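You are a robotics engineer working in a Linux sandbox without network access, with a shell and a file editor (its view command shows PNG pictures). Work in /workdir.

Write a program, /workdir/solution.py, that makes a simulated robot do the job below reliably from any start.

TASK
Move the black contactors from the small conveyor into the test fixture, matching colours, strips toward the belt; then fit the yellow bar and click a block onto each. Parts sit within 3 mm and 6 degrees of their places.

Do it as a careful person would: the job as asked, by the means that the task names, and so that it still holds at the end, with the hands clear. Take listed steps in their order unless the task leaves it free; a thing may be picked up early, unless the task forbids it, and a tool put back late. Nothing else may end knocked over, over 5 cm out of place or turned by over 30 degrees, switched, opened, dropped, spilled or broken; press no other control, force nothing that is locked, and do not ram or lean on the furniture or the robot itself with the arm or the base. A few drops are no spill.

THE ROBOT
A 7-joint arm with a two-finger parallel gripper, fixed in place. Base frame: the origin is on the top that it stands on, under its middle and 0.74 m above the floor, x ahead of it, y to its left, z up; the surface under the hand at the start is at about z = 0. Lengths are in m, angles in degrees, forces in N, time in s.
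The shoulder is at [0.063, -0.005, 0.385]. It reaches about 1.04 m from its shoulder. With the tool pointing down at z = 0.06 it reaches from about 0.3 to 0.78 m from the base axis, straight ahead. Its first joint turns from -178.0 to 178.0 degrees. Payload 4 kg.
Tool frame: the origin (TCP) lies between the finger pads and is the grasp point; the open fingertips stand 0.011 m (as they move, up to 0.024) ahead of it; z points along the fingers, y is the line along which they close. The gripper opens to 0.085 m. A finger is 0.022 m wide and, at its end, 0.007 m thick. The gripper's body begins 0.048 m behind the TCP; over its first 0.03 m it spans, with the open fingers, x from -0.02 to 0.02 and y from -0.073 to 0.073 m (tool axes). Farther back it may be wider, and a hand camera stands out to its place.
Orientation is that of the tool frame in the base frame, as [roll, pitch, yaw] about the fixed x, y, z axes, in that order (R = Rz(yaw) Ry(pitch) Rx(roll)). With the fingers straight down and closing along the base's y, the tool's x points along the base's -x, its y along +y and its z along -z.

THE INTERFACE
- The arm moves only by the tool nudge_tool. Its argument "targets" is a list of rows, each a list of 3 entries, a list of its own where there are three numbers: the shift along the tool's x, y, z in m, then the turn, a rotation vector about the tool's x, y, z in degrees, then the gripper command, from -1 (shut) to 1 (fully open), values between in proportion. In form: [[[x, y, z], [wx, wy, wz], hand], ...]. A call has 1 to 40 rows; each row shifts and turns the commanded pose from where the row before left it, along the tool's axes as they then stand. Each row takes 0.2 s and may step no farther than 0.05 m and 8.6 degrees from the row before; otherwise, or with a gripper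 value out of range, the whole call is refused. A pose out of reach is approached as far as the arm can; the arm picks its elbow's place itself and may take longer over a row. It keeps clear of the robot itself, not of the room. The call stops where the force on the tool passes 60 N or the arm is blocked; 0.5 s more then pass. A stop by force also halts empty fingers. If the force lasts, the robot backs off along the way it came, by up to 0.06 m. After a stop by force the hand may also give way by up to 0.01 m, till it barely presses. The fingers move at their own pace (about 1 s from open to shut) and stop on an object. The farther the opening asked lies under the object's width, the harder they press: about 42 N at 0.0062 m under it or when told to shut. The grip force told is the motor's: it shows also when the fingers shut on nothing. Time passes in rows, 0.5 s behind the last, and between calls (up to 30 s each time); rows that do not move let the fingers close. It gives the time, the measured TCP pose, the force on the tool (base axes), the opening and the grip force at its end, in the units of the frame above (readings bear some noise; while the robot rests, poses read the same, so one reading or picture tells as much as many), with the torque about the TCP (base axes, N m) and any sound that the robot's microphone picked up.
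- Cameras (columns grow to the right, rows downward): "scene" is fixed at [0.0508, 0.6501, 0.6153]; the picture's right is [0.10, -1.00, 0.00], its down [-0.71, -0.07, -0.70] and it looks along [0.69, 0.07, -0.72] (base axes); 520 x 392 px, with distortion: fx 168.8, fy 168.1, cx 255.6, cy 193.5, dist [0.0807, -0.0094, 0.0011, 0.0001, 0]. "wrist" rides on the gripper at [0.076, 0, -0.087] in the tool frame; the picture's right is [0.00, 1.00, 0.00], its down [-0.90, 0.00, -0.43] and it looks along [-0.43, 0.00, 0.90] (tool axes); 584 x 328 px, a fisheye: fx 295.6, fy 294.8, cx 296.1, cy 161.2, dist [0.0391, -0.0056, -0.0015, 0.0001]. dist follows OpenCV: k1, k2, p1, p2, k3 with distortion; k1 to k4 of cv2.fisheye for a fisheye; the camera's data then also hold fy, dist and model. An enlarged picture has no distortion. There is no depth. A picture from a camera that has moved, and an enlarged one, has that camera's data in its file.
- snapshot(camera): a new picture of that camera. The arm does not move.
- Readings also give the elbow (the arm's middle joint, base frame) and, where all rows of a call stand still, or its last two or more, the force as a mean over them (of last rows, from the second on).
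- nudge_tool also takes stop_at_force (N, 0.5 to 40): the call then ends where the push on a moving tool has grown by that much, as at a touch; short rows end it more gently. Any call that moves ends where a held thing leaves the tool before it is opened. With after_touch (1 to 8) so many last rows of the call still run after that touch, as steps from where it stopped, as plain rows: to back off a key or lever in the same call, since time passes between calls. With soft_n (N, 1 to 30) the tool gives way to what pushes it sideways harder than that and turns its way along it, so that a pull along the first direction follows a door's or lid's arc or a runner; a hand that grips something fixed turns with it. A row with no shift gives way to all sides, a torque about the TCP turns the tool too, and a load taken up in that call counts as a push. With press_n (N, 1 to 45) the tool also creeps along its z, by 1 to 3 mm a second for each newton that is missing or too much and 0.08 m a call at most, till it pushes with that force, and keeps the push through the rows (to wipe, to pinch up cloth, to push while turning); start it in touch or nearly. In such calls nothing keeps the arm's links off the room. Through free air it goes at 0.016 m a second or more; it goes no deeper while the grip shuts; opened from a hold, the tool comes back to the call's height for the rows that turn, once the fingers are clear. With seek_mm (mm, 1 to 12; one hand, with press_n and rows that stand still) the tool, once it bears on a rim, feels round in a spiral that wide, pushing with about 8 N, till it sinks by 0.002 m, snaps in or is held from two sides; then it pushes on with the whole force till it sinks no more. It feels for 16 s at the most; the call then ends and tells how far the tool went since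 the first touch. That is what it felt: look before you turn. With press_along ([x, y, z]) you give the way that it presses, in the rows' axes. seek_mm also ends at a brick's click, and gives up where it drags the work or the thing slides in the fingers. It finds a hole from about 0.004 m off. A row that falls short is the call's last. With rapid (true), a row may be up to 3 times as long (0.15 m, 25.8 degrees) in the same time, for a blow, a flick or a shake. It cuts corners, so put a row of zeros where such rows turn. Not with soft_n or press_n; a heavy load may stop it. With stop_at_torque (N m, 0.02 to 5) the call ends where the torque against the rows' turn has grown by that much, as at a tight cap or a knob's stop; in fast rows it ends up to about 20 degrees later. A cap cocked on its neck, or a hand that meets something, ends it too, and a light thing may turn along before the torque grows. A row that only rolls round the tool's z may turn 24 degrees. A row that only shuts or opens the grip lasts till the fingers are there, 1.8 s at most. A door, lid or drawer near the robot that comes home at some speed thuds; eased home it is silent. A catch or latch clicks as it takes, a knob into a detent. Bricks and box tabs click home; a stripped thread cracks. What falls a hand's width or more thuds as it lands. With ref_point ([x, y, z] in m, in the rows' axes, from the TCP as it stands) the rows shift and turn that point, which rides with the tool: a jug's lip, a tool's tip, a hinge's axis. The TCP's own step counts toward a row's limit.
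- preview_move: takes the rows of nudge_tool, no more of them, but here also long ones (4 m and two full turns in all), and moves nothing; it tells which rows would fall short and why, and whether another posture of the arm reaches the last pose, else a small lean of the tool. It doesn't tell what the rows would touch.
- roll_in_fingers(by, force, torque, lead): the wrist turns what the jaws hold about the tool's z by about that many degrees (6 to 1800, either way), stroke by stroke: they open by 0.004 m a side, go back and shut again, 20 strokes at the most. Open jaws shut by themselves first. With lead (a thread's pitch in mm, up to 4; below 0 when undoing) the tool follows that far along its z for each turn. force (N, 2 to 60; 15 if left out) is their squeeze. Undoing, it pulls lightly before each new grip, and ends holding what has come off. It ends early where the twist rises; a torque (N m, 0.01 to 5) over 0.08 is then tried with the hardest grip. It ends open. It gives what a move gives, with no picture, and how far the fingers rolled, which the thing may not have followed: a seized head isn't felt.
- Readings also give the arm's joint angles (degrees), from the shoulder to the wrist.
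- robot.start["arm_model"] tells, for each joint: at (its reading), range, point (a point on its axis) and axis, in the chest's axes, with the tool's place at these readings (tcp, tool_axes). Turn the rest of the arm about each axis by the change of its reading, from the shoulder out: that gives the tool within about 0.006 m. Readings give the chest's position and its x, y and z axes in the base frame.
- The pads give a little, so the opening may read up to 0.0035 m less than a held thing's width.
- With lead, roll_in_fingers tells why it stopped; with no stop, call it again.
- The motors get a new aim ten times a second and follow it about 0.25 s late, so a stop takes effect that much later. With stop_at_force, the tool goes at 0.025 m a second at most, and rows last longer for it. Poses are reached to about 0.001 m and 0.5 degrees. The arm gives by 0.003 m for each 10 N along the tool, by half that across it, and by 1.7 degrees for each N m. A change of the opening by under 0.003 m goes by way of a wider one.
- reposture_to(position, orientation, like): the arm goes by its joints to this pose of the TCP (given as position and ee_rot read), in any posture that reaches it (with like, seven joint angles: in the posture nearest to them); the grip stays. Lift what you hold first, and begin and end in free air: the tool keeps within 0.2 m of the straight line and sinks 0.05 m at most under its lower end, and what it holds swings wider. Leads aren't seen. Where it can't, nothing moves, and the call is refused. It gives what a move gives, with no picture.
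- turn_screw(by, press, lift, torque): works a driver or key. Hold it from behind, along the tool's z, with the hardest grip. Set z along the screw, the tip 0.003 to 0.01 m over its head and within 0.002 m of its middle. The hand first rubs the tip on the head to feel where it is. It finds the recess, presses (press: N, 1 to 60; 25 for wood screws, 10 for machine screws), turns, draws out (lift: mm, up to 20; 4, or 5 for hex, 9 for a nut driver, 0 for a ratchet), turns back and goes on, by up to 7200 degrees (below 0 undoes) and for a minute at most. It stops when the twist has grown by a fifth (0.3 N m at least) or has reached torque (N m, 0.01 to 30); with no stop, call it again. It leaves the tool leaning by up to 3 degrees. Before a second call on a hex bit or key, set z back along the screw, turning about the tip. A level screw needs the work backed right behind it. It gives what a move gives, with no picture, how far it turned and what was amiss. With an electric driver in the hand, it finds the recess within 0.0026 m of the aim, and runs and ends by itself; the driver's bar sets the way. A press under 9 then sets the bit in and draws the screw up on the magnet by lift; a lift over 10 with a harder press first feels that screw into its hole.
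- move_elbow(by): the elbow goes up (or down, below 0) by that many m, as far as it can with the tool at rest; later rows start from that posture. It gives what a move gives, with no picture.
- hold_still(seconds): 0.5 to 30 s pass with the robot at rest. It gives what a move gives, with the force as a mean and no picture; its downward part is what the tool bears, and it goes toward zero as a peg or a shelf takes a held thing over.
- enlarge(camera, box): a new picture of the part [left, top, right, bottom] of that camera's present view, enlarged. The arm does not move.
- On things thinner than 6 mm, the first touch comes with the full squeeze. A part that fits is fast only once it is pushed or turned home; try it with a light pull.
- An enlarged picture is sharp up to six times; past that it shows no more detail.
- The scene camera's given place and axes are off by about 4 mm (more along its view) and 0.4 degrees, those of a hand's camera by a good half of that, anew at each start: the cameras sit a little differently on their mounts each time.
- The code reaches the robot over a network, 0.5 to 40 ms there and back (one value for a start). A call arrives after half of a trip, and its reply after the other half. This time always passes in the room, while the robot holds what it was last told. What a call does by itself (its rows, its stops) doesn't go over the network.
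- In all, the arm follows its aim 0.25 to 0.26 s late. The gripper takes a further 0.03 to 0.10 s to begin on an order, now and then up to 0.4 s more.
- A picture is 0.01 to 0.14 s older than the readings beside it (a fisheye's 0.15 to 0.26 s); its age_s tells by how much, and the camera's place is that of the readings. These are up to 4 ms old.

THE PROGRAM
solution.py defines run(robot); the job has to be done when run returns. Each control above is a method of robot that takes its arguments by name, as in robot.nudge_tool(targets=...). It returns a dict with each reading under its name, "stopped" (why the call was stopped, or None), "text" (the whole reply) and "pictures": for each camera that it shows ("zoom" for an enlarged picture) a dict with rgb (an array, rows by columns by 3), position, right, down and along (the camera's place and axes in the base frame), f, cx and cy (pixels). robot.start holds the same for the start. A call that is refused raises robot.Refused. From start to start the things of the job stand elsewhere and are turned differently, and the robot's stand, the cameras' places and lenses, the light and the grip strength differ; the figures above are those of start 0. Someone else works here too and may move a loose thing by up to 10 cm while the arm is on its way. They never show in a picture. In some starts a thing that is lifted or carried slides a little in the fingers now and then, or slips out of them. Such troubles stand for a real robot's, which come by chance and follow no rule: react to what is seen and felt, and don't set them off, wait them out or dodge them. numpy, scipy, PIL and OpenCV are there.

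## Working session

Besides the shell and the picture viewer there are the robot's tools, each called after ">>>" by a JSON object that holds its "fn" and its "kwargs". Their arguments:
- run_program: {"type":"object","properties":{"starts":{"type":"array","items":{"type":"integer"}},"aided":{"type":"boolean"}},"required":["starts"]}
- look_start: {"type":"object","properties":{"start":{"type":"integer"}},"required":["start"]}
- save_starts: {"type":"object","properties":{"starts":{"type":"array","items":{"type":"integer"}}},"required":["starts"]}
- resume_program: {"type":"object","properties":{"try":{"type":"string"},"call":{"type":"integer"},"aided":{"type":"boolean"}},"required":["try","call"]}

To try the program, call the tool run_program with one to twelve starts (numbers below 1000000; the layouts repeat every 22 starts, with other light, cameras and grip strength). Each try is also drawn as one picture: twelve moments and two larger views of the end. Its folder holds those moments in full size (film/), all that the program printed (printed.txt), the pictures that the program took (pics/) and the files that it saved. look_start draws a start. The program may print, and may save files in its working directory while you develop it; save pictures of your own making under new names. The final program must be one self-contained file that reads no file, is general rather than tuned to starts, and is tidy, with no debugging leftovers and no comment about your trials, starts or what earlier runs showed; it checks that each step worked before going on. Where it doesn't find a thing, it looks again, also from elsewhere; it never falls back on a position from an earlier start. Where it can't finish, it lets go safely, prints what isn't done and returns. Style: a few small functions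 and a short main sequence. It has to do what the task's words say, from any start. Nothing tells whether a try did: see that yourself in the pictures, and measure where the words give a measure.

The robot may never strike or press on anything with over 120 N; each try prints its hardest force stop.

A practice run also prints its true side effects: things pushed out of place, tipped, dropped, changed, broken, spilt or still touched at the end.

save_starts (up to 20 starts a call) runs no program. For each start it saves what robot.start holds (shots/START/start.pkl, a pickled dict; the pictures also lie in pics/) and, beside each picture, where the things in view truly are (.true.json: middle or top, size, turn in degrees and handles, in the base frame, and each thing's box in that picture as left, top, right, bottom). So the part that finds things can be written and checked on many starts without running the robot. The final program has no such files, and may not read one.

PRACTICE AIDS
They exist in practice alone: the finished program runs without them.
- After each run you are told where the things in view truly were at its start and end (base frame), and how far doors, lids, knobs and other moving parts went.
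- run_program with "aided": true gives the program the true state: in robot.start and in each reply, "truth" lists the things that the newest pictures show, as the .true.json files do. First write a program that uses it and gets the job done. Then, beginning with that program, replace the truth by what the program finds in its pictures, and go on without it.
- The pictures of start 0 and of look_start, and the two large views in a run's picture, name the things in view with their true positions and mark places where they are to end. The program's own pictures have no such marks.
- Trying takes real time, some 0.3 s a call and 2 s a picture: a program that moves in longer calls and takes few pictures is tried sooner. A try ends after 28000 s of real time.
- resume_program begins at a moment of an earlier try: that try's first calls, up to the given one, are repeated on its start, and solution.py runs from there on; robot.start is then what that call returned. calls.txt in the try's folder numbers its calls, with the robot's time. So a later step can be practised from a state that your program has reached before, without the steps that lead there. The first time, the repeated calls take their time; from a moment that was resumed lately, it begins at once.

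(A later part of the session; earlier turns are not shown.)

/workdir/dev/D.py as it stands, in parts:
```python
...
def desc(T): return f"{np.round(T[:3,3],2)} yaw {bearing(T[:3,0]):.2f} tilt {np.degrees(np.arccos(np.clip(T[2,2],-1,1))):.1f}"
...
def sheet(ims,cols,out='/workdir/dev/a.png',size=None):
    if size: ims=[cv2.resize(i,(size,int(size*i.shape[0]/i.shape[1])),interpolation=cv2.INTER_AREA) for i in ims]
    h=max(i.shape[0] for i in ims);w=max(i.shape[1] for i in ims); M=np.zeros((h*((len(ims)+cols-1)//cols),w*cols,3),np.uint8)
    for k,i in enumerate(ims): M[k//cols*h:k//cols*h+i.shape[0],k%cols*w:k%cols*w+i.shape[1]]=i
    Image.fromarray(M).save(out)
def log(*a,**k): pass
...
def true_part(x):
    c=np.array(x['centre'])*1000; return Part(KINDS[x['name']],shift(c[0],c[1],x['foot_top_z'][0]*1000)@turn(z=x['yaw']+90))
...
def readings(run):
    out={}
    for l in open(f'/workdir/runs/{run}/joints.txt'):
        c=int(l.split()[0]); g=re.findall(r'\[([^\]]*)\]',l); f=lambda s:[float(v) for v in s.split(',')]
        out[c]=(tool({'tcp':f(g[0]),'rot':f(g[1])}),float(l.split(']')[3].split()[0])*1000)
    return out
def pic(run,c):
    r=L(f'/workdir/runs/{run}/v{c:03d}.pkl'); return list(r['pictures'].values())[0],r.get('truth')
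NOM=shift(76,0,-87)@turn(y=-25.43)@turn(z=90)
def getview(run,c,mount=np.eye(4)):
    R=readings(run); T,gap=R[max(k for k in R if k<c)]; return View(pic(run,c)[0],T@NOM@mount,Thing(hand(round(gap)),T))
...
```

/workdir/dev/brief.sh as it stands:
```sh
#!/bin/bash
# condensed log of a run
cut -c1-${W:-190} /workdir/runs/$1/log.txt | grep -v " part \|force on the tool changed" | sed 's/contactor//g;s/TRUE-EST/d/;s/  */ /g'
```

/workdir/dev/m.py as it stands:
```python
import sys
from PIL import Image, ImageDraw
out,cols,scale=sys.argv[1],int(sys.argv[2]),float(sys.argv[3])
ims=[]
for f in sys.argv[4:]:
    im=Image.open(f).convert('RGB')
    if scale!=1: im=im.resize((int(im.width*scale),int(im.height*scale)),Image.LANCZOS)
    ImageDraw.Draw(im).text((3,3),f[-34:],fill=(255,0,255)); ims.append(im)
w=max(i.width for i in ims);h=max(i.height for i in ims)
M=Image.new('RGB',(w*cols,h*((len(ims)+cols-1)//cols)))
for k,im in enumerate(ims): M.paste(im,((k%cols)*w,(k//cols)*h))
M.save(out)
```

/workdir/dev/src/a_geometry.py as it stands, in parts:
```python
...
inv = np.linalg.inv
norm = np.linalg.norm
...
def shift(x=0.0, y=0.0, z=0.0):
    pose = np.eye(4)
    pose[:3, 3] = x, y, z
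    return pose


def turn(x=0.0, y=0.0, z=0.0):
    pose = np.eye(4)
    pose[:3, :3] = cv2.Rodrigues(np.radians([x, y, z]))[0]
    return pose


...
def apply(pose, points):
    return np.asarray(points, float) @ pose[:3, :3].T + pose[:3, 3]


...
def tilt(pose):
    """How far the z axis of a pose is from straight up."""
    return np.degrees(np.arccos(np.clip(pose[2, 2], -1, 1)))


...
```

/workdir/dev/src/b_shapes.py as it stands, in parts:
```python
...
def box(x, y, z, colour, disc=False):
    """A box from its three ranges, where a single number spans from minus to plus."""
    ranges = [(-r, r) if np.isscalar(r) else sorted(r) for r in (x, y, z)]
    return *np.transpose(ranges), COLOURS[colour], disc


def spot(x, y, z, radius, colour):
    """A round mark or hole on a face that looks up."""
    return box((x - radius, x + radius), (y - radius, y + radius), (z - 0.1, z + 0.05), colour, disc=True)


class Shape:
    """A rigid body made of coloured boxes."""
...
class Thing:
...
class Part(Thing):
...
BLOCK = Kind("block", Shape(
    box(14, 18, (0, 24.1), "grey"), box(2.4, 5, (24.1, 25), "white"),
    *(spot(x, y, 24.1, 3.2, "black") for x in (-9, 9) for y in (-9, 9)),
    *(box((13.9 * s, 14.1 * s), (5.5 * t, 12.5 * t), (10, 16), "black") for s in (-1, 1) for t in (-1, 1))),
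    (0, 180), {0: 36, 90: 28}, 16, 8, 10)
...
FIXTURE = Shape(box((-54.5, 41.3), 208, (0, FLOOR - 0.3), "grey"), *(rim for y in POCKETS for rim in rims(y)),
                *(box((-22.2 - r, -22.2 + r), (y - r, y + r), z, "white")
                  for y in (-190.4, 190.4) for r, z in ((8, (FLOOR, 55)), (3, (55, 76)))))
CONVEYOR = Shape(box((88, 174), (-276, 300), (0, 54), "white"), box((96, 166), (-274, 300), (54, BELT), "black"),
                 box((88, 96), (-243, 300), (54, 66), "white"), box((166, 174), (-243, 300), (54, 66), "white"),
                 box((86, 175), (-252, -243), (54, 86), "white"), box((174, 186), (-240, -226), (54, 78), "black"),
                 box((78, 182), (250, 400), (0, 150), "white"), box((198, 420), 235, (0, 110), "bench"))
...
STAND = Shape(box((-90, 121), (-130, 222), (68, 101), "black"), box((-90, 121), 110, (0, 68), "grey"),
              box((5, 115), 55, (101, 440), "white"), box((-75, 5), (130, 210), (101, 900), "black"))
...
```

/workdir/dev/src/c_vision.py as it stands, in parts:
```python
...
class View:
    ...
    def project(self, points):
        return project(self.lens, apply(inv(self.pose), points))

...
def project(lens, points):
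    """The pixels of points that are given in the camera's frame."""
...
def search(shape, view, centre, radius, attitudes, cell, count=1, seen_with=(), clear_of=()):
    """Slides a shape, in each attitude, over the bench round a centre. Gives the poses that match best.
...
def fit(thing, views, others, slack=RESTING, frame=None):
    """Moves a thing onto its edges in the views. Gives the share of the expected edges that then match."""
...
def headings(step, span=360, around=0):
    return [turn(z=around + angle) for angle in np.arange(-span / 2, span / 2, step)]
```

```bash
cd /workdir; cat dev/D.py
```

```text
import glob,pickle,json,time,sys,os
from PIL import Image
for f in sorted(glob.glob('/workdir/dev/src/[a-y]_*.py')): exec(compile(open(f).read(),f,'exec'))
np.set_printoptions(precision=2,suppress=True,linewidth=160)
def L(f): return pickle.load(open(f,'rb'))
def tool(p):
    T=np.eye(4); T[:3,:3]=Rotation.from_euler('xyz',p['rot'],degrees=True).as_matrix(); T[:3,3]=np.array(p['tcp'])*1000; return T
def desc(T): return f"{np.round(T[:3,3],2)} yaw {bearing(T[:3,0]):.2f} tilt {np.degrees(np.arccos(np.clip(T[2,2],-1,1))):.1f}"
def overlay(view,things,others=(),sc=1,reach=1):
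    im=(255*(view.lens['rgb']/255)**0.65).astype(np.uint8); im=cv2.resize(im,None,fx=sc,fy=sc,interpolation=cv2.INTER_CUBIC)
    for t in things:
        P,A,O,S,E=measure(t,view,others,reach)
        for uv,o,s,e in zip(view.project(P)*sc+(sc-1)/2,O,S,E):
            col=((0,255,0) if s>0.3 and abs(o)<0.8 else (255,0,0)) if e else (0,200,255)
            cv2.circle(im,tuple(np.round(uv*16).astype(int)),20,col,-1,cv2.LINE_AA,4)
    return im
def sheet(ims,cols,out='/workdir/dev/a.png',size=None):
    if size: ims=[cv2.resize(i,(size,int(size*i.shape[0]/i.shape[1])),interpolation=cv2.INTER_AREA) for i in ims]
    h=max(i.shape[0] for i in ims);w=max(i.shape[1] for i in ims); M=np.zeros((h*((len(ims)+cols-1)//cols),w*cols,3),np.uint8)
    for k,i in enumerate(ims): M[k//cols*h:k//cols*h+i.shape[0],k%cols*w:k%cols*w+i.shape[1]]=i
    Image.fromarray(M).save(out)
def log(*a,**k): pass
def things(n):
    T={}
    for f in glob.glob(f'/workdir/shots/{n}/pics/*.true.json'):
        t=json.load(open(f))
        for x in (t if isinstance(t,list) else t.get('things',t)): T[(x['name'],tuple(x['centre']))]=x
    return list(T.values())
KINDS={'mini contactor':RED,'low volt contactor':BLUE,'clamping bar':BAR,'auxiliary block':BLOCK}
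def true_part(x):
    c=np.array(x['centre'])*1000; return Part(KINDS[x['name']],shift(c[0],c[1],x['foot_top_z'][0]*1000)@turn(z=x['yaw']+90))
def true_cell(n):
    class R: start=L(f'/workdir/shots/{n}/start.pkl')
    cell=Cell(R); T=things(n); az=np.mean([bearing(x['centre']) for x in T if 'contactor' in x['name']]); h=round((az-50)/45)*45
    cell.set_fixture(turn(z=h)@shift(289.4,537.7)); cell.parts=[true_part(x) for x in T if x['name'] in KINDS]; return cell
def readings(run):
    out={}
    for l in open(f'/workdir/runs/{run}/joints.txt'):
        c=int(l.split()[0]); g=re.findall(r'\[([^\]]*)\]',l); f=lambda s:[float(v) for v in s.split(',')]
        out[c]=(tool({'tcp':f(g[0]),'rot':f(g[1])}),float(l.split(']')[3].split()[0])*1000)
    return out
def pic(run,c):
    r=L(f'/workdir/runs/{run}/v{c:03d}.pkl'); return list(r['pictures'].values())[0],r.get('truth')
NOM=shift(76,0,-87)@turn(y=-25.43)@turn(z=90)
def getview(run,c,mount=np.eye(4)):
    R=readings(run); T,gap=R[max(k for k in R if k<c)]; return View(pic(run,c)[0],T@NOM@mount,Thing(hand(round(gap)),T))
import re
```

```bash
cd /workdir && dev/brief.sh 015_start1 | grep -v "refine\|hover\|placed" | sed -n 1,200p; ls runs/015_start1 | head -30; cat runs/015_start0/calls.txt | sed -n 112,122p | cut -c1-400
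```

```text
c4 t15 fixture 0.65 <584.4 174.9 0.0 | 0.0 -0.0 -45.1> 
c14 t33 fixture <585.8 175.0 0.0 | 0.0 -0.0 -45.0> <76.3 2.2 -84.1 | -20.0 -20.0 88.4> ['blue ', 'red ', 'red ', 'blue ', 'red '] 
c33 t116 plan blue 0.02 58 0.00 52.43 23.71 
c38 t124 gripped 57.40 <-1.3 -0.5 -0.3 | 0.0 0.2 -0.2> 
c41 t134 in hand blue 0.77 <-0.2 -0.2 0.3 | -0.1 -0.3 0.0> [o015] d [0.9 0.3 1. ] dyaw 0.2 tilt 0/0.4
c44 t138 down <0.0 -0.3 7.3 | -0.1 -0.2 -0.0> [-0.5, -0.3, -2.0] None 57.40 
c45 t140 down <-0.3 0.0 -0.1 | -0.2 -0.2 -0.0> [-1.6, -0.3, -0.2] None 57.40 
c48 t144 plan red 0.02 58 0.00 43.05 21.35 
c53 t151 gripped 57.60 <0.9 -0.4 -1.2 | -0.2 0.0 -0.1> 
c56 t160 in hand red 0.76 <0.0 -0.2 6.2 | -0.1 0.1 0.0> [o018] d [-0.3 0.3 0.2] dyaw -0.1 tilt 1/0.3
c59 t164 down <-0.1 0.0 8.1 | -0.3 -0.1 0.0> [0.4, -0.6, -1.5] None 57.60 
c60 t164 down <0.1 0.0 7.1 | -0.3 -0.1 0.0> [-0.4, 0.2, -1.8] None 57.60 
c61 t166 down <-0.0 -0.0 0.2 | -0.6 0.1 -0.2> [-1.8, 0.4, 0.7] None 57.60 
c64 t170 plan blue 11.74 58 0.00 -137.57 34.94 
c69 t179 gripped 57.60 <-0.6 -0.1 -0.2 | 0.1 0.0 0.1> 
c72 t189 in hand blue 0.74 <-0.5 -0.1 0.2 | -0.0 -0.4 0.0> [o021] d [0.6 0.5 0.1] dyaw 0.0 tilt 1/0.7
c75 t198 down <0.0 -0.2 0.1 | -0.4 -0.1 -0.0> [-0.9, -0.4, 0.1] None 57.60 
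c78 t204 plan red 0.02 58 0.00 36.06 26.62 
c83 t211 gripped 57.80 <-0.5 -0.6 -1.6 | -0.1 -0.0 -0.2> 
c86 t218 in hand red 0.76 <-0.2 -0.2 2.3 | -0.0 -0.9 0.0> [o024] d [0.2 0.1 0.8] dyaw -0.2 tilt 0/0.9
c89 t221 down <0.0 0.2 8.6 | -0.2 -0.1 -0.1> [-1.6, -0.7, -0.6] None 57.80 
c90 t222 down <-0.1 0.1 8.4 | -0.1 -0.1 -0.1> [-1.4, -0.9, -0.1] None 57.80 
c92 t227 in hand red 0.75 <-0.1 0.0 0.4 | -0.0 0.3 -0.1> [o025] d [0.1 0.1 0.2] dyaw 0.1 tilt 1/0.3
c95 t231 down <-0.2 0.0 8.2 | 0.2 -0.1 -0.1> [-1.0, -1.3, -0.3] None 57.80 
c96 t232 down <-0.2 -0.0 7.3 | 0.1 -0.1 -0.2> [-0.3, -0.3, -2.7] None 57.80 
c98 t238 in hand red 0.77 <-0.0 -0.0 0.0 | -0.0 -0.1 -0.0> [o026] d [0.5 0.1 0.9] dyaw -0.4 tilt 1/0.4
c101 t242 down <-0.0 -0.5 0.0 | -0.3 0.0 -0.3> [-0.6, -0.6, 0.1] None 57.80 
c104 t246 plan red 39.83 58 10.00 -150.00 27.33 
c109 t254 gripped 57.60 <-0.8 -0.5 -0.2 | 0.0 0.3 0.2> 
c110 t255 ! nudge_tool stopped in row 10: the held thing left the tool; the commanded pose is None [0.7666, 0.1683, 0.1596] 0.00 [1.4, 1.0, 0.0] 
c115 t262 lost [('mini', [0.773, 0.181, 0.091], 42.0, 0)] [o029] d [0.1 4.4 0.5] dyaw 0.3 tilt 0/0.0
c117 t264 lost [('mini', [0.773, 0.181, 0.091], 42.0, 0)] [o030] d [0.1 4.4 0.5] dyaw 0.3 tilt 0/0.0
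c117 t265 plan bar 47.96 12 0.00 11.72 24.54 
c122 t272 gripped 10.80 <0.1 0.1 0.3 | 0.2 0.2 0.1> 
c125 t278 in hand bar 0.76 <-1.1 -0.1 1.9 | -0.0 -0.8 0.0> [o032] d [0.6 1.1 2.5] dyaw -0.0 tilt 0/0.8
c128 t281 down <-0.6 -0.8 -2.6 | -0.5 -0.1 -0.0> [0.0, -0.3, 0.1] None 10.80 
c131 t287 plan block 41.58 36 10.00 -46.85 118.37 
c136 t293 gripped 36.00 <-1.2 -0.7 -0.8 | -0.2 -0.2 -0.0> 
c139 t303 in hand block 0.87 <-1.3 -0.2 4.7 | -0.0 -0.6 0.1> [o035] d [-0.6 1.3 1.4] dyaw 0.5 tilt 2/0.7
c142 t306 down <-0.2 0.1 -1.5 | -0.1 0.4 -0.0> [-0.4, -0.8, 1.2] snap 36.00 
c145 t310 plan block 16.02 28 0.00 70.48 30.28 
c150 t317 gripped 28.20 <-0.5 0.2 -0.8 | -0.1 -0.1 -0.2> 
c153 t323 in hand block 0.86 <-2.0 -0.3 1.7 | 0.0 -0.8 -0.0> [o038] d [0.7 0.9 1.5] dyaw -0.1 tilt 0/0.8
c156 t327 down <0.7 0.4 -13.2 | -0.1 0.1 0.0> [-0.9, 0.5, 1.6] None 28.20 
c159 t330 plan block 0.02 36 0.00 -44.76 -66.29 
c164 t336 gripped 36.30 <-0.1 0.7 -0.3 | 0.1 -0.0 0.1> 
c167 t343 in hand block 0.87 <-1.9 -0.1 2.3 | -0.0 1.3 0.0> [o041] d [ 1. -0.9 1.4] dyaw -0.1 tilt 0/1.2
c170 t347 down <-0.7 0.1 -1.7 | -0.1 -0.6 -0.0> [-1.5, -0.3, 1.8] snap 36.30 
c173 t351 plan block 0.02 36 0.00 43.34 111.35 
c178 t358 gripped 36.10 <-0.3 1.1 -1.7 | -0.4 -0.3 -0.0> 
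c181 t366 in hand block 0.85 <-1.6 -0.4 1.8 | -0.0 0.5 -0.0> [o044] d [-0.8 0.6 1.7] dyaw 0.1 tilt 0/0.9
c184 t370 down <0.3 -0.5 1.1 | -0.4 0.3 -0.1> [0.2, -1.3, 0.8] snap 36.10 
c187 t374 plan block 6.76 36 0.00 -66.82 -63.38 
c192 t381 gripped 35.90 <-1.5 -1.1 -0.0 | -0.0 -0.0 -0.1> 
c193 t382 ! nudge_tool stopped in row 10: the held thing left the tool; the commanded pose is None [0.353, 0.1148, 0.0908] 0.00 [0.7, -0.5, -0.4] 
c198 t388 lost [('auxi', [0.353, 0.114, 0.012], -134.0, 0)] [o047] d [-0.2 0.6 -0.5] dyaw 1.6 tilt 0/0.0
c200 t393 lost [('auxi', [0.353, 0.114, 0.012], -134.0, 0)] [o048] d [-0.2 0.6 -0.5] dyaw 1.6 tilt 0/0.0
c202 t396 end 
calls.txt
film
film.png
joints.txt
log.txt
o001.jpg
o002.jpg
o003.jpg
o004.jpg
o005.jpg
o006.jpg
o007.jpg
o008.jpg
o009.jpg
o010.jpg
o011.jpg
o012.jpg
o013.jpg
o014.jpg
o015.jpg
o016.jpg
o017.jpg
o018.jpg
o019.jpg
o020.jpg
o021.jpg
o022.jpg
o023.jpg
o024.jpg
o025.jpg
112 299.5 s enlarge
113 308.7 s nudge_tool
114 308.8 s enlarge
115 311.2 s nudge_tool
116 314.0 s nudge_tool
117 315.3 s nudge_tool
118 318.0 s nudge_tool
119 319.5 s nudge_tool
120 321.4 s nudge_tool
121 323.0 s nudge_tool
122 330.6 s nudge_tool
```

```bash
cd /workdir && ls runs/015_start0 | grep -v "^o\|^v"; ls runs/015_start0/film; sed -n '/^115 /,/^121 /p' runs/015_start0/joints.txt | cut -c1-220; sed -n '/^107 /,/^112 /p;/^190 /,/^195 /p' runs/015_start1/joints.txt | cut -c1-220; python3 dev/m.py dev/a.png 2 1 runs/015_start0/o031.jpg runs/015_start0/o032.jpg runs/015_start0/o033.jpg runs/015_start1/o029.jpg
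```

```text
calls.txt
film
film.png
joints.txt
log.txt
pics
printed.txt
solution.py
00_0s.png
01_26s.png
02_63s.png
03_89s.png
04_122s.png
05_150s.png
06_193s.png
07_235s.png
08_299s.png
09_356s.png
10_446s.png
11_507s.png
115 nudge_tool 311.2 [0.4182, 0.6884, 0.1376] [179.9, 20.2, -93.4] [63.5, 67.6, 14.9, 45.0, -29.0, 52.8, -138.6] 0.07 [-0.2, 0.7, -0.1]
116 nudge_tool 314.0 [0.4179, 0.7022, 0.099] [179.9, 20.2, -93.4] [63.7, 72.7, 14.8, 40.4, -29.3, 51.9, -139.6] 0.07 [-0.9, 0.1, -0.3]
117 nudge_tool 315.3 [0.4181, 0.7021, 0.0991] [179.9, 20.2, -93.4] [63.7, 72.7, 14.8, 40.5, -29.3, 51.9, -139.6] 0.0576 [0.4, 0.2, 0.0]
118 nudge_tool 318.0 [0.4173, 0.6824, 0.1554] [-180.0, 20.0, -93.4] [63.7, 65.4, 15.0, 46.6, -28.6, 53.4, -138.7] 0.0003 [-0.2, -0.3, -0.2]
119 nudge_tool 319.5 [0.4172, 0.6824, 0.1554] [-180.0, 20.0, -93.4] [63.7, 65.4, 15.0, 46.6, -28.6, 53.4, -138.7] 0.03 [-0.7, 0.4, -0.4]
120 nudge_tool 321.4 [0.4167, 0.6821, 0.2054] [-180.0, 20.0, -93.4] [63.8, 62.3, 16.0, 44.1, -27.6, 58.9, -140.6] 0.03 [0.2, -0.2, 0.6]
121 nudge_tool 323.0 [0.4164, 0.6826, 0.2159] [-180.0, 20.0, -93.4] [63.8, 61.8, 16.2, 43.2, -27.4, 60.2, -141.1] 0.03 [0.3, 0.4, -0.4]
107 nudge_tool 262.6 [0.7657, 0.1711, 0.14] [180.0, 9.7, -138.5] [10.9, 66.4, -1.8, 43.8, -3.5, 61.5, -148.5] 0.0701 [0.1, -0.7, 0.1]
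108 nudge_tool 265.3 [0.7728, 0.1758, 0.0995] [180.0, 9.7, -138.5] [11.3, 70.8, -1.4, 41.4, -4.0, 59.4, -148.4] 0.0701 [0.5, -1.1, 0.5]
109 nudge_tool 266.6 [0.7728, 0.1759, 0.0998] [180.0, 9.7, -138.5] [11.3, 70.8, -1.5, 41.5, -4.0, 59.3, -148.4] 0.0576 [-0.1, 0.4, 0.5]
110 nudge_tool 269.0 [0.7666, 0.1683, 0.1596] [-179.8, 10.0, -138.5] [10.2, 64.9, -3.2, 43.7, -2.2, 62.7, -148.9] 0.0 [1.4, 1.0, 0.0]
111 nudge_tool 270.3 [0.7667, 0.1683, 0.1595] [-179.8, 10.0, -138.5] [10.2, 64.9, -3.2, 43.7, -2.2, 62.7, -148.9] 0.03 [0.1, -0.2, -0.2]
112 nudge_tool 272.2 [0.7665, 0.1688, 0.2096] [-179.8, 10.0, -138.4] [10.5, 62.1, -2.7, 40.3, -2.6, 68.8, -149.3] 0.03 [0.0, -0.2, -0.3]
190 nudge_tool 449.7 [0.3531, 0.114, 0.071] [180.0, 0.0, -45.5] [20.2, 42.8, -1.1, 131.9, 7.6, 5.3, -74.0] 0.0478 [0.2, 0.3, 0.6]
191 nudge_tool 452.2 [0.3528, 0.1152, 0.031] [180.0, 0.0, -45.5] [21.3, 50.1, 0.2, 131.4, 7.1, -1.5, -73.8] 0.0478 [0.2, -0.6, 0.0]
192 nudge_tool 453.6 [0.3529, 0.1152, 0.0313] [180.0, 0.0, -45.5] [21.3, 50.1, 0.2, 131.4, 7.1, -1.5, -73.8] 0.0359 [-0.8, -0.1, 0.6]
193 nudge_tool 456.6 [0.353, 0.1148, 0.0908] [180.0, 0.0, -45.5] [19.9, 39.3, -1.6, 131.8, 6.3, 8.9, -72.9] 0.0 [0.7, -0.5, -0.4]
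194 nudge_tool 457.9 [0.353, 0.1148, 0.0908] [180.0, 0.0, -45.5] [19.9, 39.3, -1.6, 131.8, 6.3, 8.9, -72.9] 0.03 [-0.5, 1.0, 0.6]
195 nudge_tool 459.8 [0.3527, 0.1144, 0.1409] [180.0, 0.0, -45.5] [18.5, 30.5, -3.4, 130.7, 5.1, 19.0, -71.7] 0.03 [-0.8, 0.0, -0.8]
```

View /workdir/dev/a.png

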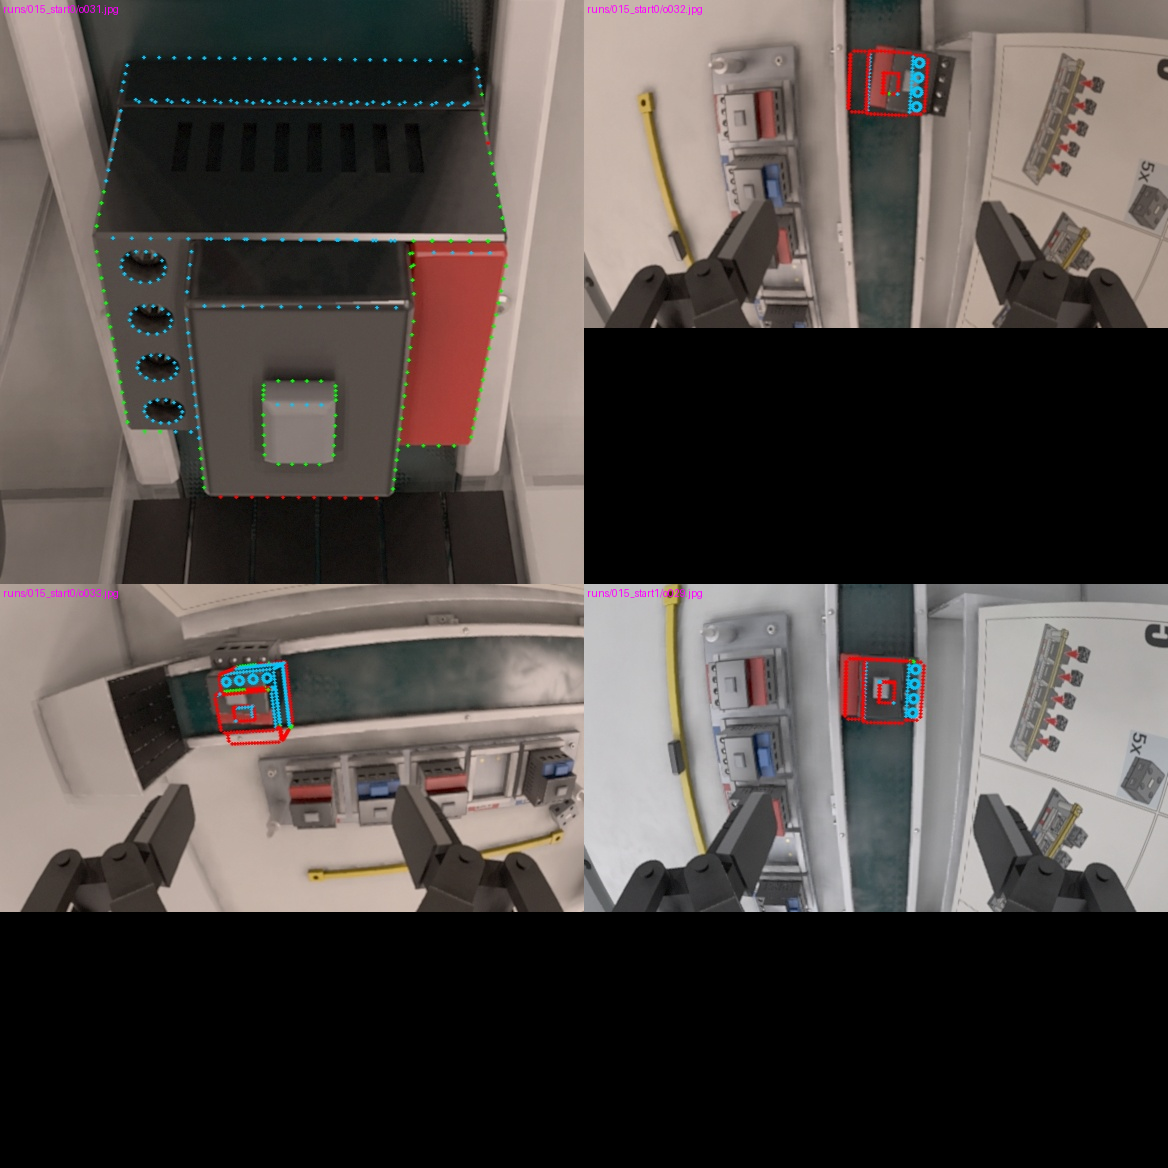

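```bash
cd /workdir && python3 - <<'P'
import sys; sys.path.insert(0,'dev')
from D import *
ims=[]
for c in (29,37,41):
    p,t=pic('015_start0',c); ims.append((255*(p['rgb']/255)**0.65).astype(np.uint8))
for o in (15,12,41):
    ims.append(cv2.resize(np.array(Image.open(f'runs/015_start0/o{o:03d}.jpg')),(400,400)))
sheet([ims[0],ims[1],ims[2],np.hstack([cv2.resize(i,(194,194)) for i in ims[3:]])],2)
P
```

```text
(no output)
```

View /workdir/dev/a.png

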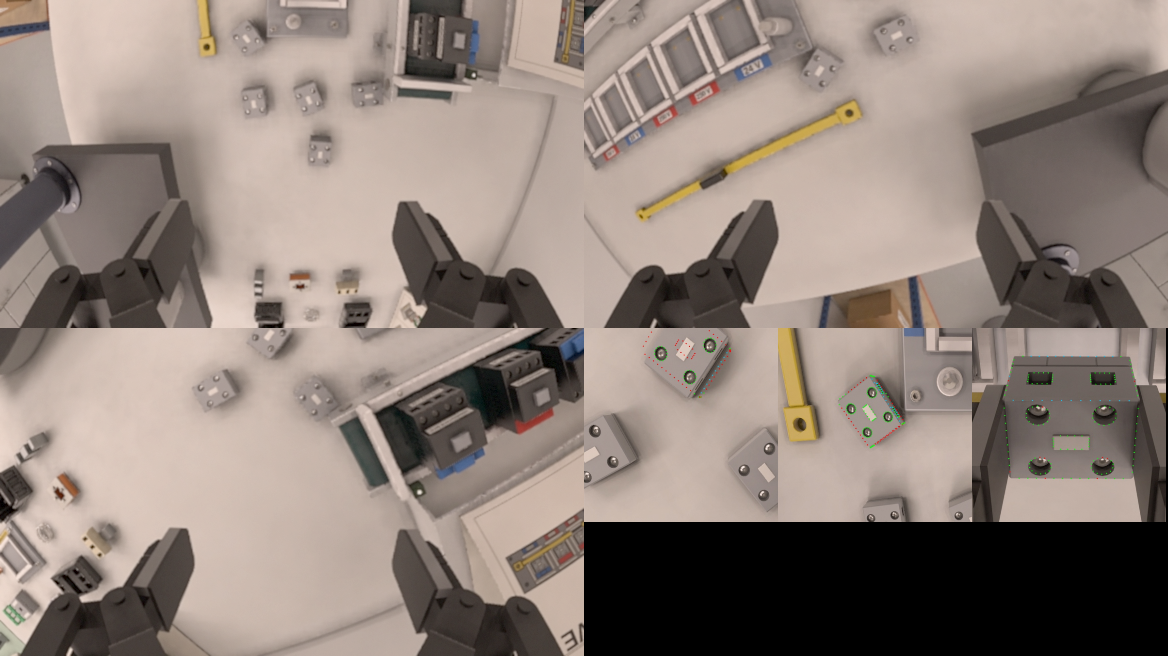

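```bash
cd /workdir && cat > dev/t19.py <<'P'
from D import *
run='015_start0'
cam=shift(73.0,1.2,-85.7)@turn(-20.0,-20.1,88.2); mount=inv(NOM)@cam
v=getview(run,29,mount); truth=pic(run,29)[1]
fx=shift(290.2,538.1)
others=[Thing(STAND,np.eye(4)),Thing(FIXTURE,fx),Thing(CONVEYOR,fx)]
for x in truth:
    if 'block' in x['name']:
        p=true_part(x); print(desc(p.pose), fit(p,[v],others), desc(p.pose))
        p=true_part(x); p.pose=p.pose@turn(z=90); print('   90:',fit(p,[v],others))
c=apply(fx,[0,-300,0])
t=time.time()
for pose in search(BLOCK.shape,v,c,62,headings(10,180),1.5,5,clear_of=others):
    p=Part(BLOCK,pose); print(desc(pose),fit(p,[v],others),desc(p.pose))
print(time.time()-t)
ims=[cv2.resize(np.clip(128+60*(v.channels[60:180,220:400,k]-np.median(v.channels[60:180,220:400,k])),0,255).astype(np.uint8),None,fx=4,fy=4,interpolation=cv2.INTER_CUBIC) for k in (0,2)]
sheet([np.dstack([i]*3) for i in ims],2)
P
python3 dev/t19.py
```

```text
[213. 330.   0.] yaw 34.00 tilt 0.0 0.4253779671408914 [211.73 330.6   -0.  ] yaw 34.07 tilt 0.0
   90: 0.2991977874268877
[219. 249.   0.] yaw 7.00 tilt 0.0 0.47884535265795763 [217.65 249.97  -0.  ] yaw 9.22 tilt 0.0
   90: 0.2846499501012307
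[360. 262.   0.] yaw 99.00 tilt 0.0 0.5301104492611355 [359.96 262.12  -0.  ] yaw 99.51 tilt 0.0
   90: 0.3393717041015625
[303. 181.   0.] yaw -3.00 tilt 0.0 0.6370011027555288 [302.13 181.76  -0.  ] yaw -4.14 tilt 0.0
   90: 0.43088992605818077
[286. 255.   0.] yaw 23.00 tilt 0.0 0.37066369838815516 [286.18 255.21   0.  ] yaw 25.13 tilt 0.0
   90: 0.30671678324837
[302.2 181.1   0. ] yaw -10.00 tilt 0.0 0.6316973514438415 [302.1  181.77  -0.  ] yaw -4.23 tilt 0.0
[302.2 197.6   0. ] yaw 0.00 tilt 0.0 0.3698543454393929 [301.66 196.05  -0.  ] yaw -4.73 tilt 0.0
[303.7 215.6   0. ] yaw 0.00 tilt 0.0 0.2496148513535322 [302.57 215.35  -0.  ] yaw 0.51 tilt 0.0
[291.7 257.6   0. ] yaw 10.00 tilt 0.0 0.27397390454020715 [291.24 257.21  -0.  ] yaw 11.77 tilt 0.0
[243.7 254.6   0. ] yaw 0.00 tilt 0.0 0.21152281647636775 [243.87 254.52   0.  ] yaw 2.54 tilt 0.0
0.8320205211639404
```

View /workdir/dev/a.png

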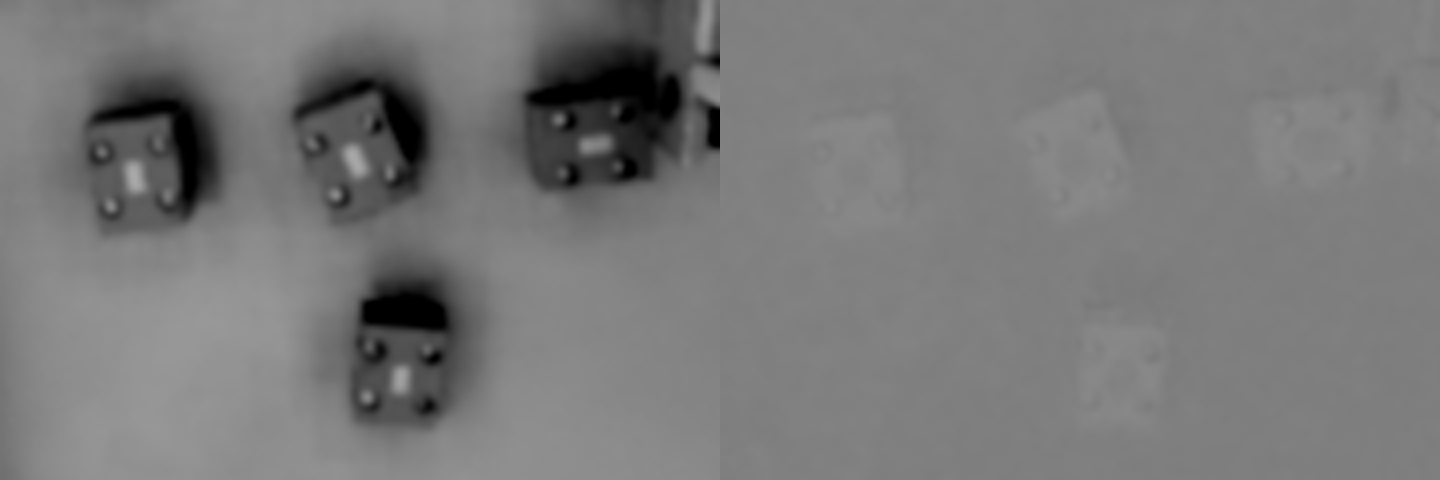

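```bash
cd /workdir && grep -n "^c19[0-9]\|^c200" runs/015_start0/log.txt | cut -c1-230; sed -n '/^191 /,/^201 /p' runs/015_start0/joints.txt | awk '{print $1,$3,$4,$5,$6,$(NF-3),$(NF-2),$(NF-1),$NF}'; python3 - <<'P'
import sys; sys.path.insert(0,'dev')
from D import *
for c in (190,196,202):
    p,t=pic('015_start0',c)
    print(c,[(x['name'][:5],x['centre'],x['tilt'],x['foot_top_z']) for x in t if abs(x['centre'][1]-0.538)<0.01 ], t[0].keys())
P
python3 dev/m.py dev/a.png 2 1 runs/015_start0/o047.jpg runs/015_start0/o048.jpg
```

```text
124:c190 t424   in hand block 0.85 <-1.7 0.0 4.8 | 0.0 0.9 -0.1>  [o047] TRUE-EST [ 1.4 -0.1  2.4] dyaw -0.1 tilt 1/0.7
125:c191 t426   hover <0.7 0.7 9.8 | -0.0 -0.2 0.1> 
126:c193 t429     ! nudge_tool stopped in row 8: the force on the tool changed by as much as was aske snap [0.2915, 0.538, 0.1052] 0.04 [0.6, 0.1, 1.8] 
127:c193 t429   down <0.7 -0.1 1.8 | 0.1 -0.5 0.0> [0.6, 0.1, 1.8] snap 36.00 
128:c194 t430     ! nudge_tool stopped in row 5: the force on the tool changed by as much as was aske None [0.2914, 0.5383, 0.1053] 0.04 [-0.1, -1.6, 2.3] 
129:c194 t430   down <0.5 0.1 1.9 | -0.1 -0.3 -0.3> [-0.1, -1.6, 2.3] None 36.00 
130:c196 t434   in hand block 0.80 <0.9 0.1 2.4 | -0.0 -2.9 -0.0>  [o048] TRUE-EST [ 1.2 -0.1  0.3] dyaw -0.4 tilt 2/3.1
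131:c197 t436   hover <0.7 -0.8 9.1 | -0.2 -0.1 -0.1> 
132:c199 t438     ! nudge_tool stopped in row 9: the force on the tool changed by as much as was aske None [0.2889, 0.5383, 0.1044] 0.04 [-1.6, -0.3, 0.7] 
133:c199 t438   down <-0.8 -0.2 -1.3 | -0.3 0.3 -0.1> [-1.6, -0.3, 0.7] None 36.00 
191 483.0 [0.2917, 0.5389, 0.1132] 0.036 [0.3, 0.1, 0.2]
192 483.7 [0.2917, 0.5389, 0.1132] 0.036 [0.0, -0.7, -0.1]
193 485.9 [0.2915, 0.538, 0.1052] 0.036 [0.6, 0.1, 1.8]
194 487.4 [0.2914, 0.5383, 0.1053] 0.036 [-0.1, -1.6, 2.3]
195 489.2 [0.2905, 0.5382, 0.1179] 0.036 [0.0, 0.6, -3.1]
197 492.3 [0.2901, 0.5376, 0.1148] 0.036 [-0.1, 0.2, -2.8]
198 493.0 [0.289, 0.5389, 0.1148] 0.036 [-0.3, -0.9, -3.1]
199 495.4 [0.2889, 0.5383, 0.1044] 0.036 [-1.6, -0.3, 0.7]
200 496.5 [0.2896, 0.5384, 0.104] 0.0426 [0.5, 0.7, -0.8]
201 498.6 [0.29, 0.5391, 0.1641] 0.0426 [0.3, 0.0, 0.1]
190 [('mini ', [0.289, 0.539, 0.041], 0, [0.01, 0.072]), ('clamp', [0.267, 0.538, 0.067], 0, [0.054, 0.08]), ('auxil', [0.289, 0.537, 0.098], 1, [0.085, 0.11]), ('leafl', [0.587, 0.531, 0.243], 0, [0.11, 0.375])] dict_keys(['name', 'centre', 'size', 'yaw', 'tilt', 'foot_top_z'])
196 [('mini ', [0.289, 0.538, 0.054], 2, [0.022, 0.087]), ('clamp', [0.268, 0.539, 0.081], 2, [0.067, 0.095]), ('auxil', [0.291, 0.538, 0.092], 2, [0.08, 0.105]), ('leafl', [0.587, 0.531, 0.243], 0, [0.11, 0.375])] dict_keys(['name', 'centre', 'size', 'yaw', 'tilt', 'foot_top_z'])
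202 [('mini ', [0.29, 0.538, 0.041], 0, [0.01, 0.072]), ('clamp', [0.267, 0.538, 0.067], 0, [0.054, 0.08]), ('auxil', [0.29, 0.538, 0.079], 0, [0.067, 0.091]), ('leafl', [0.587, 0.531, 0.243], 0, [0.11, 0.375])] dict_keys(['name', 'centre', 'size', 'yaw', 'tilt', 'foot_top_z'])
```

View /workdir/dev/a.png

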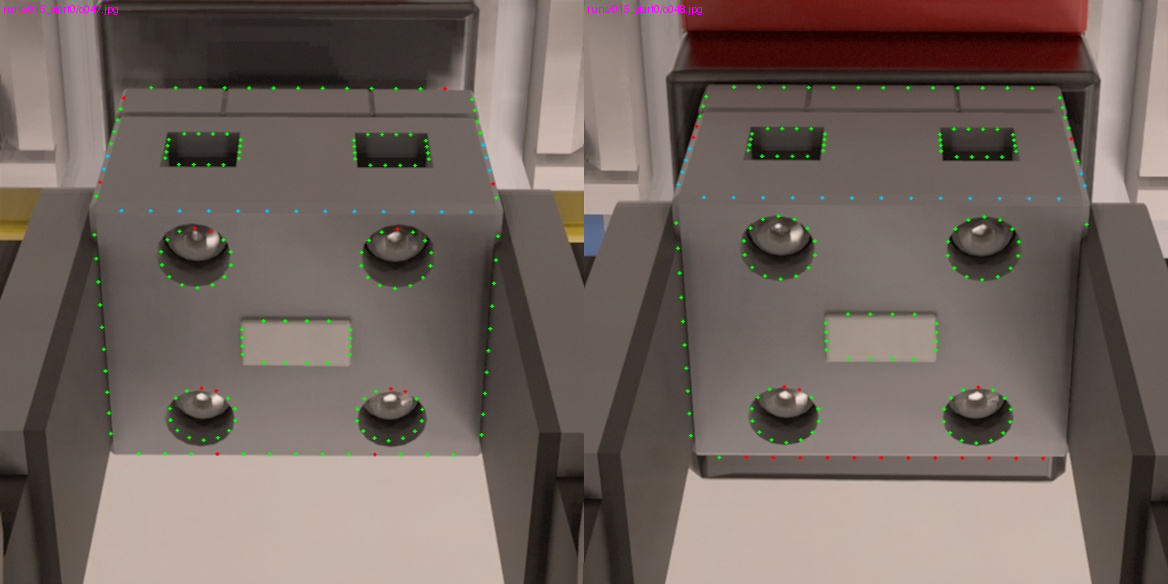

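```bash
cd /workdir && cat > dev/t20.py <<'P'
from D import *
cams={'015_start0':(shift(73.0,1.2,-85.7)@turn(-20.0,-20.1,88.2),shift(290.2,538.1)),'015_start1':(shift(76.3,2.2,-84.1)@turn(-20.0,-20.0,88.4),shift(585.8,175)@turn(z=-45))}
data=[]
for run,(cam,fx) in cams.items():
    R=readings(run)
    for l in open(f'runs/{run}/log.txt'):
        m=re.match(r'c(\d+) t\d+ +(in hand|refine) block ([\d.]+)',l)
        if m and float(m[3])>0.55:
            c=int(m[1]); v=getview(run,c,inv(NOM)@cam); T=R[max(k for k in R if k<c)][0]
            tr=[x for x in pic(run,c)[1] if 'block' in x['name']]
            ax=v.lens; 
            x=min(tr,key=lambda x:norm(v.project(np.array(x['centre'])*1000)-np.array(v.channels.shape[1::-1])/2))
            data.append((m[2],v,T,x,fx))
print(len(data))
def block(hx,hy,top,hole=9,r=3.2,lab=25):
    return Shape(box(hx, hy, (0, top), "grey"), box(2.4, 5, (top, lab), "white"),
    *(spot(x, y, top, r, "black") for x in (-hole, hole) for y in (-hole, hole)),
    *(box(((hx-.1) * s, (hx+.1) * s), (5.5 * t, 12.5 * t), (10, 16), "black") for s in (-1, 1) for t in (-1, 1)))
for par in [(14,18,24.1),(13.7,17.7,24),(13.7,17.7,24,8.9),(13.7,17.7,24,8.8,3.2,24.6),(13.6,17.6,24,9,3.2,24.6)]:
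    S=block(*par); out={'in hand':[],'refine':[]}
    for mode,v,T,x,fx in data:
        c=np.array(x['centre'])*1000; z0=np.mean([c[2]-12.4,x['foot_top_z'][0]*1000,x['foot_top_z'][1]*1000-24.8])
        true=shift(c[0],c[1],z0)@turn(z=x['yaw']+90); th=Thing(S,true.copy()); oth=[Thing(FIXTURE,fx)]
        if mode=='in hand':
            fit(th,[v],oth,(10,1,10,.3,10,.5),T@shift(z=12)); q=fit(th,[v],oth,(10,1,10,.3,10,.5),T@shift(z=12))
        else: q=fit(th,[v],oth)
        out[mode].append([q,*(T[:3,:3].T@(apply(true,[0,0,12])-apply(th.pose,[0,0,12]))),tilt(th.pose)-x['tilt']])
    print(par,*[(k,np.mean(o,0),np.std(o,0)[1:]) for k,o in out.items()],sep='\n   ')
P
python3 dev/t20.py
```

```text
33
(14, 18, 24.1)
   ('in hand', array([ 0.81,  1.33,  0.09, -1.86,  0.54]), array([0.24, 0.27, 0.26, 0.94]))
   ('refine', array([ 0.76, -0.09, -0.09, -0.01,  0.  ]), array([0.35, 0.34, 0.02, 0.  ]))
(13.7, 17.7, 24)
   ('in hand', array([ 0.83,  0.57,  0.05, -0.89,  0.39]), array([0.3 , 0.29, 0.38, 0.7 ]))
   ('refine', array([ 0.72, -0.09, -0.08, -0.01,  0.  ]), array([0.34, 0.35, 0.02, 0.  ]))
(13.7, 17.7, 24, 8.9)
   ('in hand', array([ 0.82,  0.44,  0.05, -0.7 ,  0.41]), array([0.32, 0.28, 0.39, 0.69]))
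   ('refine', array([ 0.72, -0.08, -0.08, -0.01,  0.  ]), array([0.34, 0.35, 0.02, 0.  ]))
(13.7, 17.7, 24, 8.8, 3.2, 24.6)
   ('in hand', array([ 0.82,  0.32,  0.05, -0.51,  0.36]), array([0.31, 0.29, 0.35, 0.76]))
   ('refine', array([ 0.72, -0.05, -0.08, -0.01,  0.  ]), array([0.34, 0.35, 0.01, 0.  ]))
(13.6, 17.6, 24, 9, 3.2, 24.6)
   ('in hand', array([ 0.83,  0.27,  0.04, -0.5 ,  0.39]), array([0.33, 0.29, 0.39, 0.75]))
   ('refine', array([ 0.72, -0.09, -0.08, -0.01,  0.  ]), array([0.33, 0.35, 0.02, 0.  ]))
```

```bash
cd /workdir && cp solution.py dev/solution_015.py && cat > solution.py <<'P'
def show(tag, r):
    print(tag, r.get('time'), r['position'], r['ee_rot'], r['finger_gap'], r['wrist_force'], r.get('stopped'), r.get('heard'))
def run(robot):
    show('start', robot.start)
    z = [[0,0,0],[0,0,0],-1]
    r = robot.nudge_tool(targets=[z]*3, press_n=14, seek_mm=3, press_along=[0,0,1]); show('seek', r); print(r['text'][:900]); print([k for k in r])
    r = robot.nudge_tool(targets=[z]*3); show('still', r)
    g = 2*64/85-1
    r = robot.nudge_tool(targets=[[[0,0,0],[0,0,0],g]]*2); show('open', r)
    r = robot.nudge_tool(targets=[[[0,0,-0.015],[0,0,0],g]]*4+[[[0,0,0],[0,0,0],g]]*4); show('up', r)
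    r = robot.snapshot(camera='wrist'); print([(x['name'],x['centre'],x['tilt']) for x in r['truth'] if 'contactor' in x['name']])
P
```

```text
(no output)
```

>>> {"fn": "resume_program", "kwargs": {"try": "015_start0", "call": 54, "aided": true}}

```text
start 0: the program ran to its end; ended at 201 s after 5 calls; force stops 0; side effects: none; picture: runs/016_start0/film.png
truly, at the start (base frame, m): low volt contactor middle [0.42, 0.341, 0.091], turned -89.0 degrees; mini contactor middle [0.42, 0.423, 0.091], turned -91.0 degrees; low volt contactor middle [0.421, 0.496, 0.091], turned 96.0 degrees; mini contactor middle [0.424, 0.567, 0.091], turned -89.0 degrees; mini contactor middle [0.419, 0.705, 0.091], turned 87.0 degrees; clamping bar middle [0.147, 0.511, 0.013], turned -86.0 degrees; auxiliary block middle [0.213, 0.33, 0.012], turned -56.0 degrees; auxiliary block middle [0.219, 0.249, 0.012], turned -83.0 degrees; auxiliary block middle [0.36, 0.262, 0.012], turned 9.0 degrees; auxiliary block middle [0.303, 0.181, 0.012], turned -93.0 degrees; auxiliary block middle [0.286, 0.255, 0.012], turned -67.0 degrees; leaflet middle [0.587, 0.531, 0.243], turned -92.0 degrees
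truly, at the end (base frame, m): low volt contactor middle [0.289, 0.608, 0.041], turned -90.0 degrees; mini contactor middle [0.42, 0.423, 0.091], turned -91.0 degrees; low volt contactor middle [0.421, 0.496, 0.091], turned 96.0 degrees; mini contactor middle [0.424, 0.567, 0.091], turned -89.0 degrees; mini contactor middle [0.419, 0.705, 0.091], turned 87.0 degrees; clamping bar middle [0.147, 0.511, 0.013], turned -86.0 degrees; auxiliary block middle [0.213, 0.33, 0.012], turned -56.0 degrees; auxiliary block middle [0.219, 0.249, 0.012], turned -83.0 degrees; auxiliary block middle [0.36, 0.262, 0.012], turned 9.0 degrees; auxiliary block middle [0.303, 0.181, 0.012], turned -93.0 degrees; auxiliary block middle [0.286, 0.255, 0.012], turned -67.0 degrees; leaflet middle [0.587, 0.531, 0.243], turned -92.0 degrees
start 179.2 [0.2903, 0.6087, 0.0566] [-179.9, -0.3, 89.8] 0.0575 [-0.2, -0.7, -1.8] stopped in row 8: the force on the tool changed by as much as was asked; the commanded pose now lies on the row's line, as far along as the tool got None
seek 196.7 [0.2894, 0.6091, 0.0498] [-179.9, 0.8, 88.9] 0.0575 [3.3, 0.9, 4.0] None None
time: 196.7
position: [0.2894, 0.6091, 0.0498]
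ee_rot: [-179.9, 0.8, 88.9]
wrist_force: [3.3, 0.9, 4.0]
mean force: [0.82, -0.97, 5.72]
ft_torque: [0.1, 0.11, 0.24]
finger_gap: 0.0575
gripper_force: 40.7
joint angles: [65.0, 70.0, -11.4, 54.1, 12.9, 57.7, 12.9]
elbow: [0.2328, 0.3569, 0.5285]
joints allow a turn about the tool's z of: [220.0, -180.0]
the tool went since the first touch: [-0.0008, 0.0, 0.0003]
chest position: [-0.0, 0.0001, 0.385]
chest axes: [[1.0, 0.0, 0.0], [0.0, 1.0, 0.0001], [0.0, -0.0001, 1.0]]
['stopped', 'text', 'time', 'position', 'ee_rot', 'wrist_force', 'mean force', 'ft_torque', 'finger_gap', 'gripper_force', 'joint angles', 'elbow', "joints allow a turn about the tool's z of", 'the tool went since the first touch', 'chest position', 'chest axes', 'truth', 'pictures']
still 197.8 [0.2894, 0.6092, 0.0498] [180.0, 0.8, 88.9] 0.0575 [5.0, 0.9, 3.5] None None
open 199.3 [0.2894, 0.6091, 0.0498] [180.0, 0.7, 89.0] 0.064 [-0.7, -0.1, 0.4] None None
up 201.4 [0.2876, 0.6095, 0.1069] [-179.5, 1.3, 89.0] 0.064 [-0.3, -0.3, 0.6] None None
[('low volt contactor', [0.289, 0.608, 0.041], 0), ('mini contactor', [0.42, 0.423, 0.091], 0), ('low volt contactor', [0.421, 0.496, 0.091], 0), ('mini contactor', [0.424, 0.567, 0.091], 0), ('mini contactor', [0.419, 0.705, 0.091], 0)]
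```

```bash
cd /workdir && cat > solution.py <<'P'
def show(tag, r):
    print(tag, r.get('time'), r['position'], r['ee_rot'], r['finger_gap'], r['wrist_force'], r.get('mean force'), (r.get('stopped') or '')[:40], r.get('heard'))
def run(robot):
    show('start', robot.start)
    z = [[0,0,0],[0,0,0],-1]
    def mv(dx,dy,dz,n=4,**k): return robot.nudge_tool(targets=[[[dx/n/1000,dy/n/1000,dz/n/1000],[0,0,0],-1]]*n+[z]*3,**k)
    r = robot.nudge_tool(targets=[z]*4, press_n=15, press_along=[0,0,1]); show('press', r)
    for dx,dy in ((1.5,0),(0,1.5),(2.5,2),(-2.5,-2),(3.5,0)):
        r = mv(0,0,-20); r = mv(dx,dy,0,1); show('off %s %s'%(dx,dy), r)
        r = robot.nudge_tool(targets=[z]*4, press_n=15, press_along=[0,0,1]); show('   press', r)
        if r['position'][2] > 0.052:
            r = robot.nudge_tool(targets=[z]*4, press_n=15, press_along=[0,0,1]); show('   press', r)
        if r['position'][2] > 0.052:
            r = robot.nudge_tool(targets=[z]*3, press_n=15, seek_mm=4, press_along=[0,0,1]); show('   seek', r)
P
```

```text
(no output)
```

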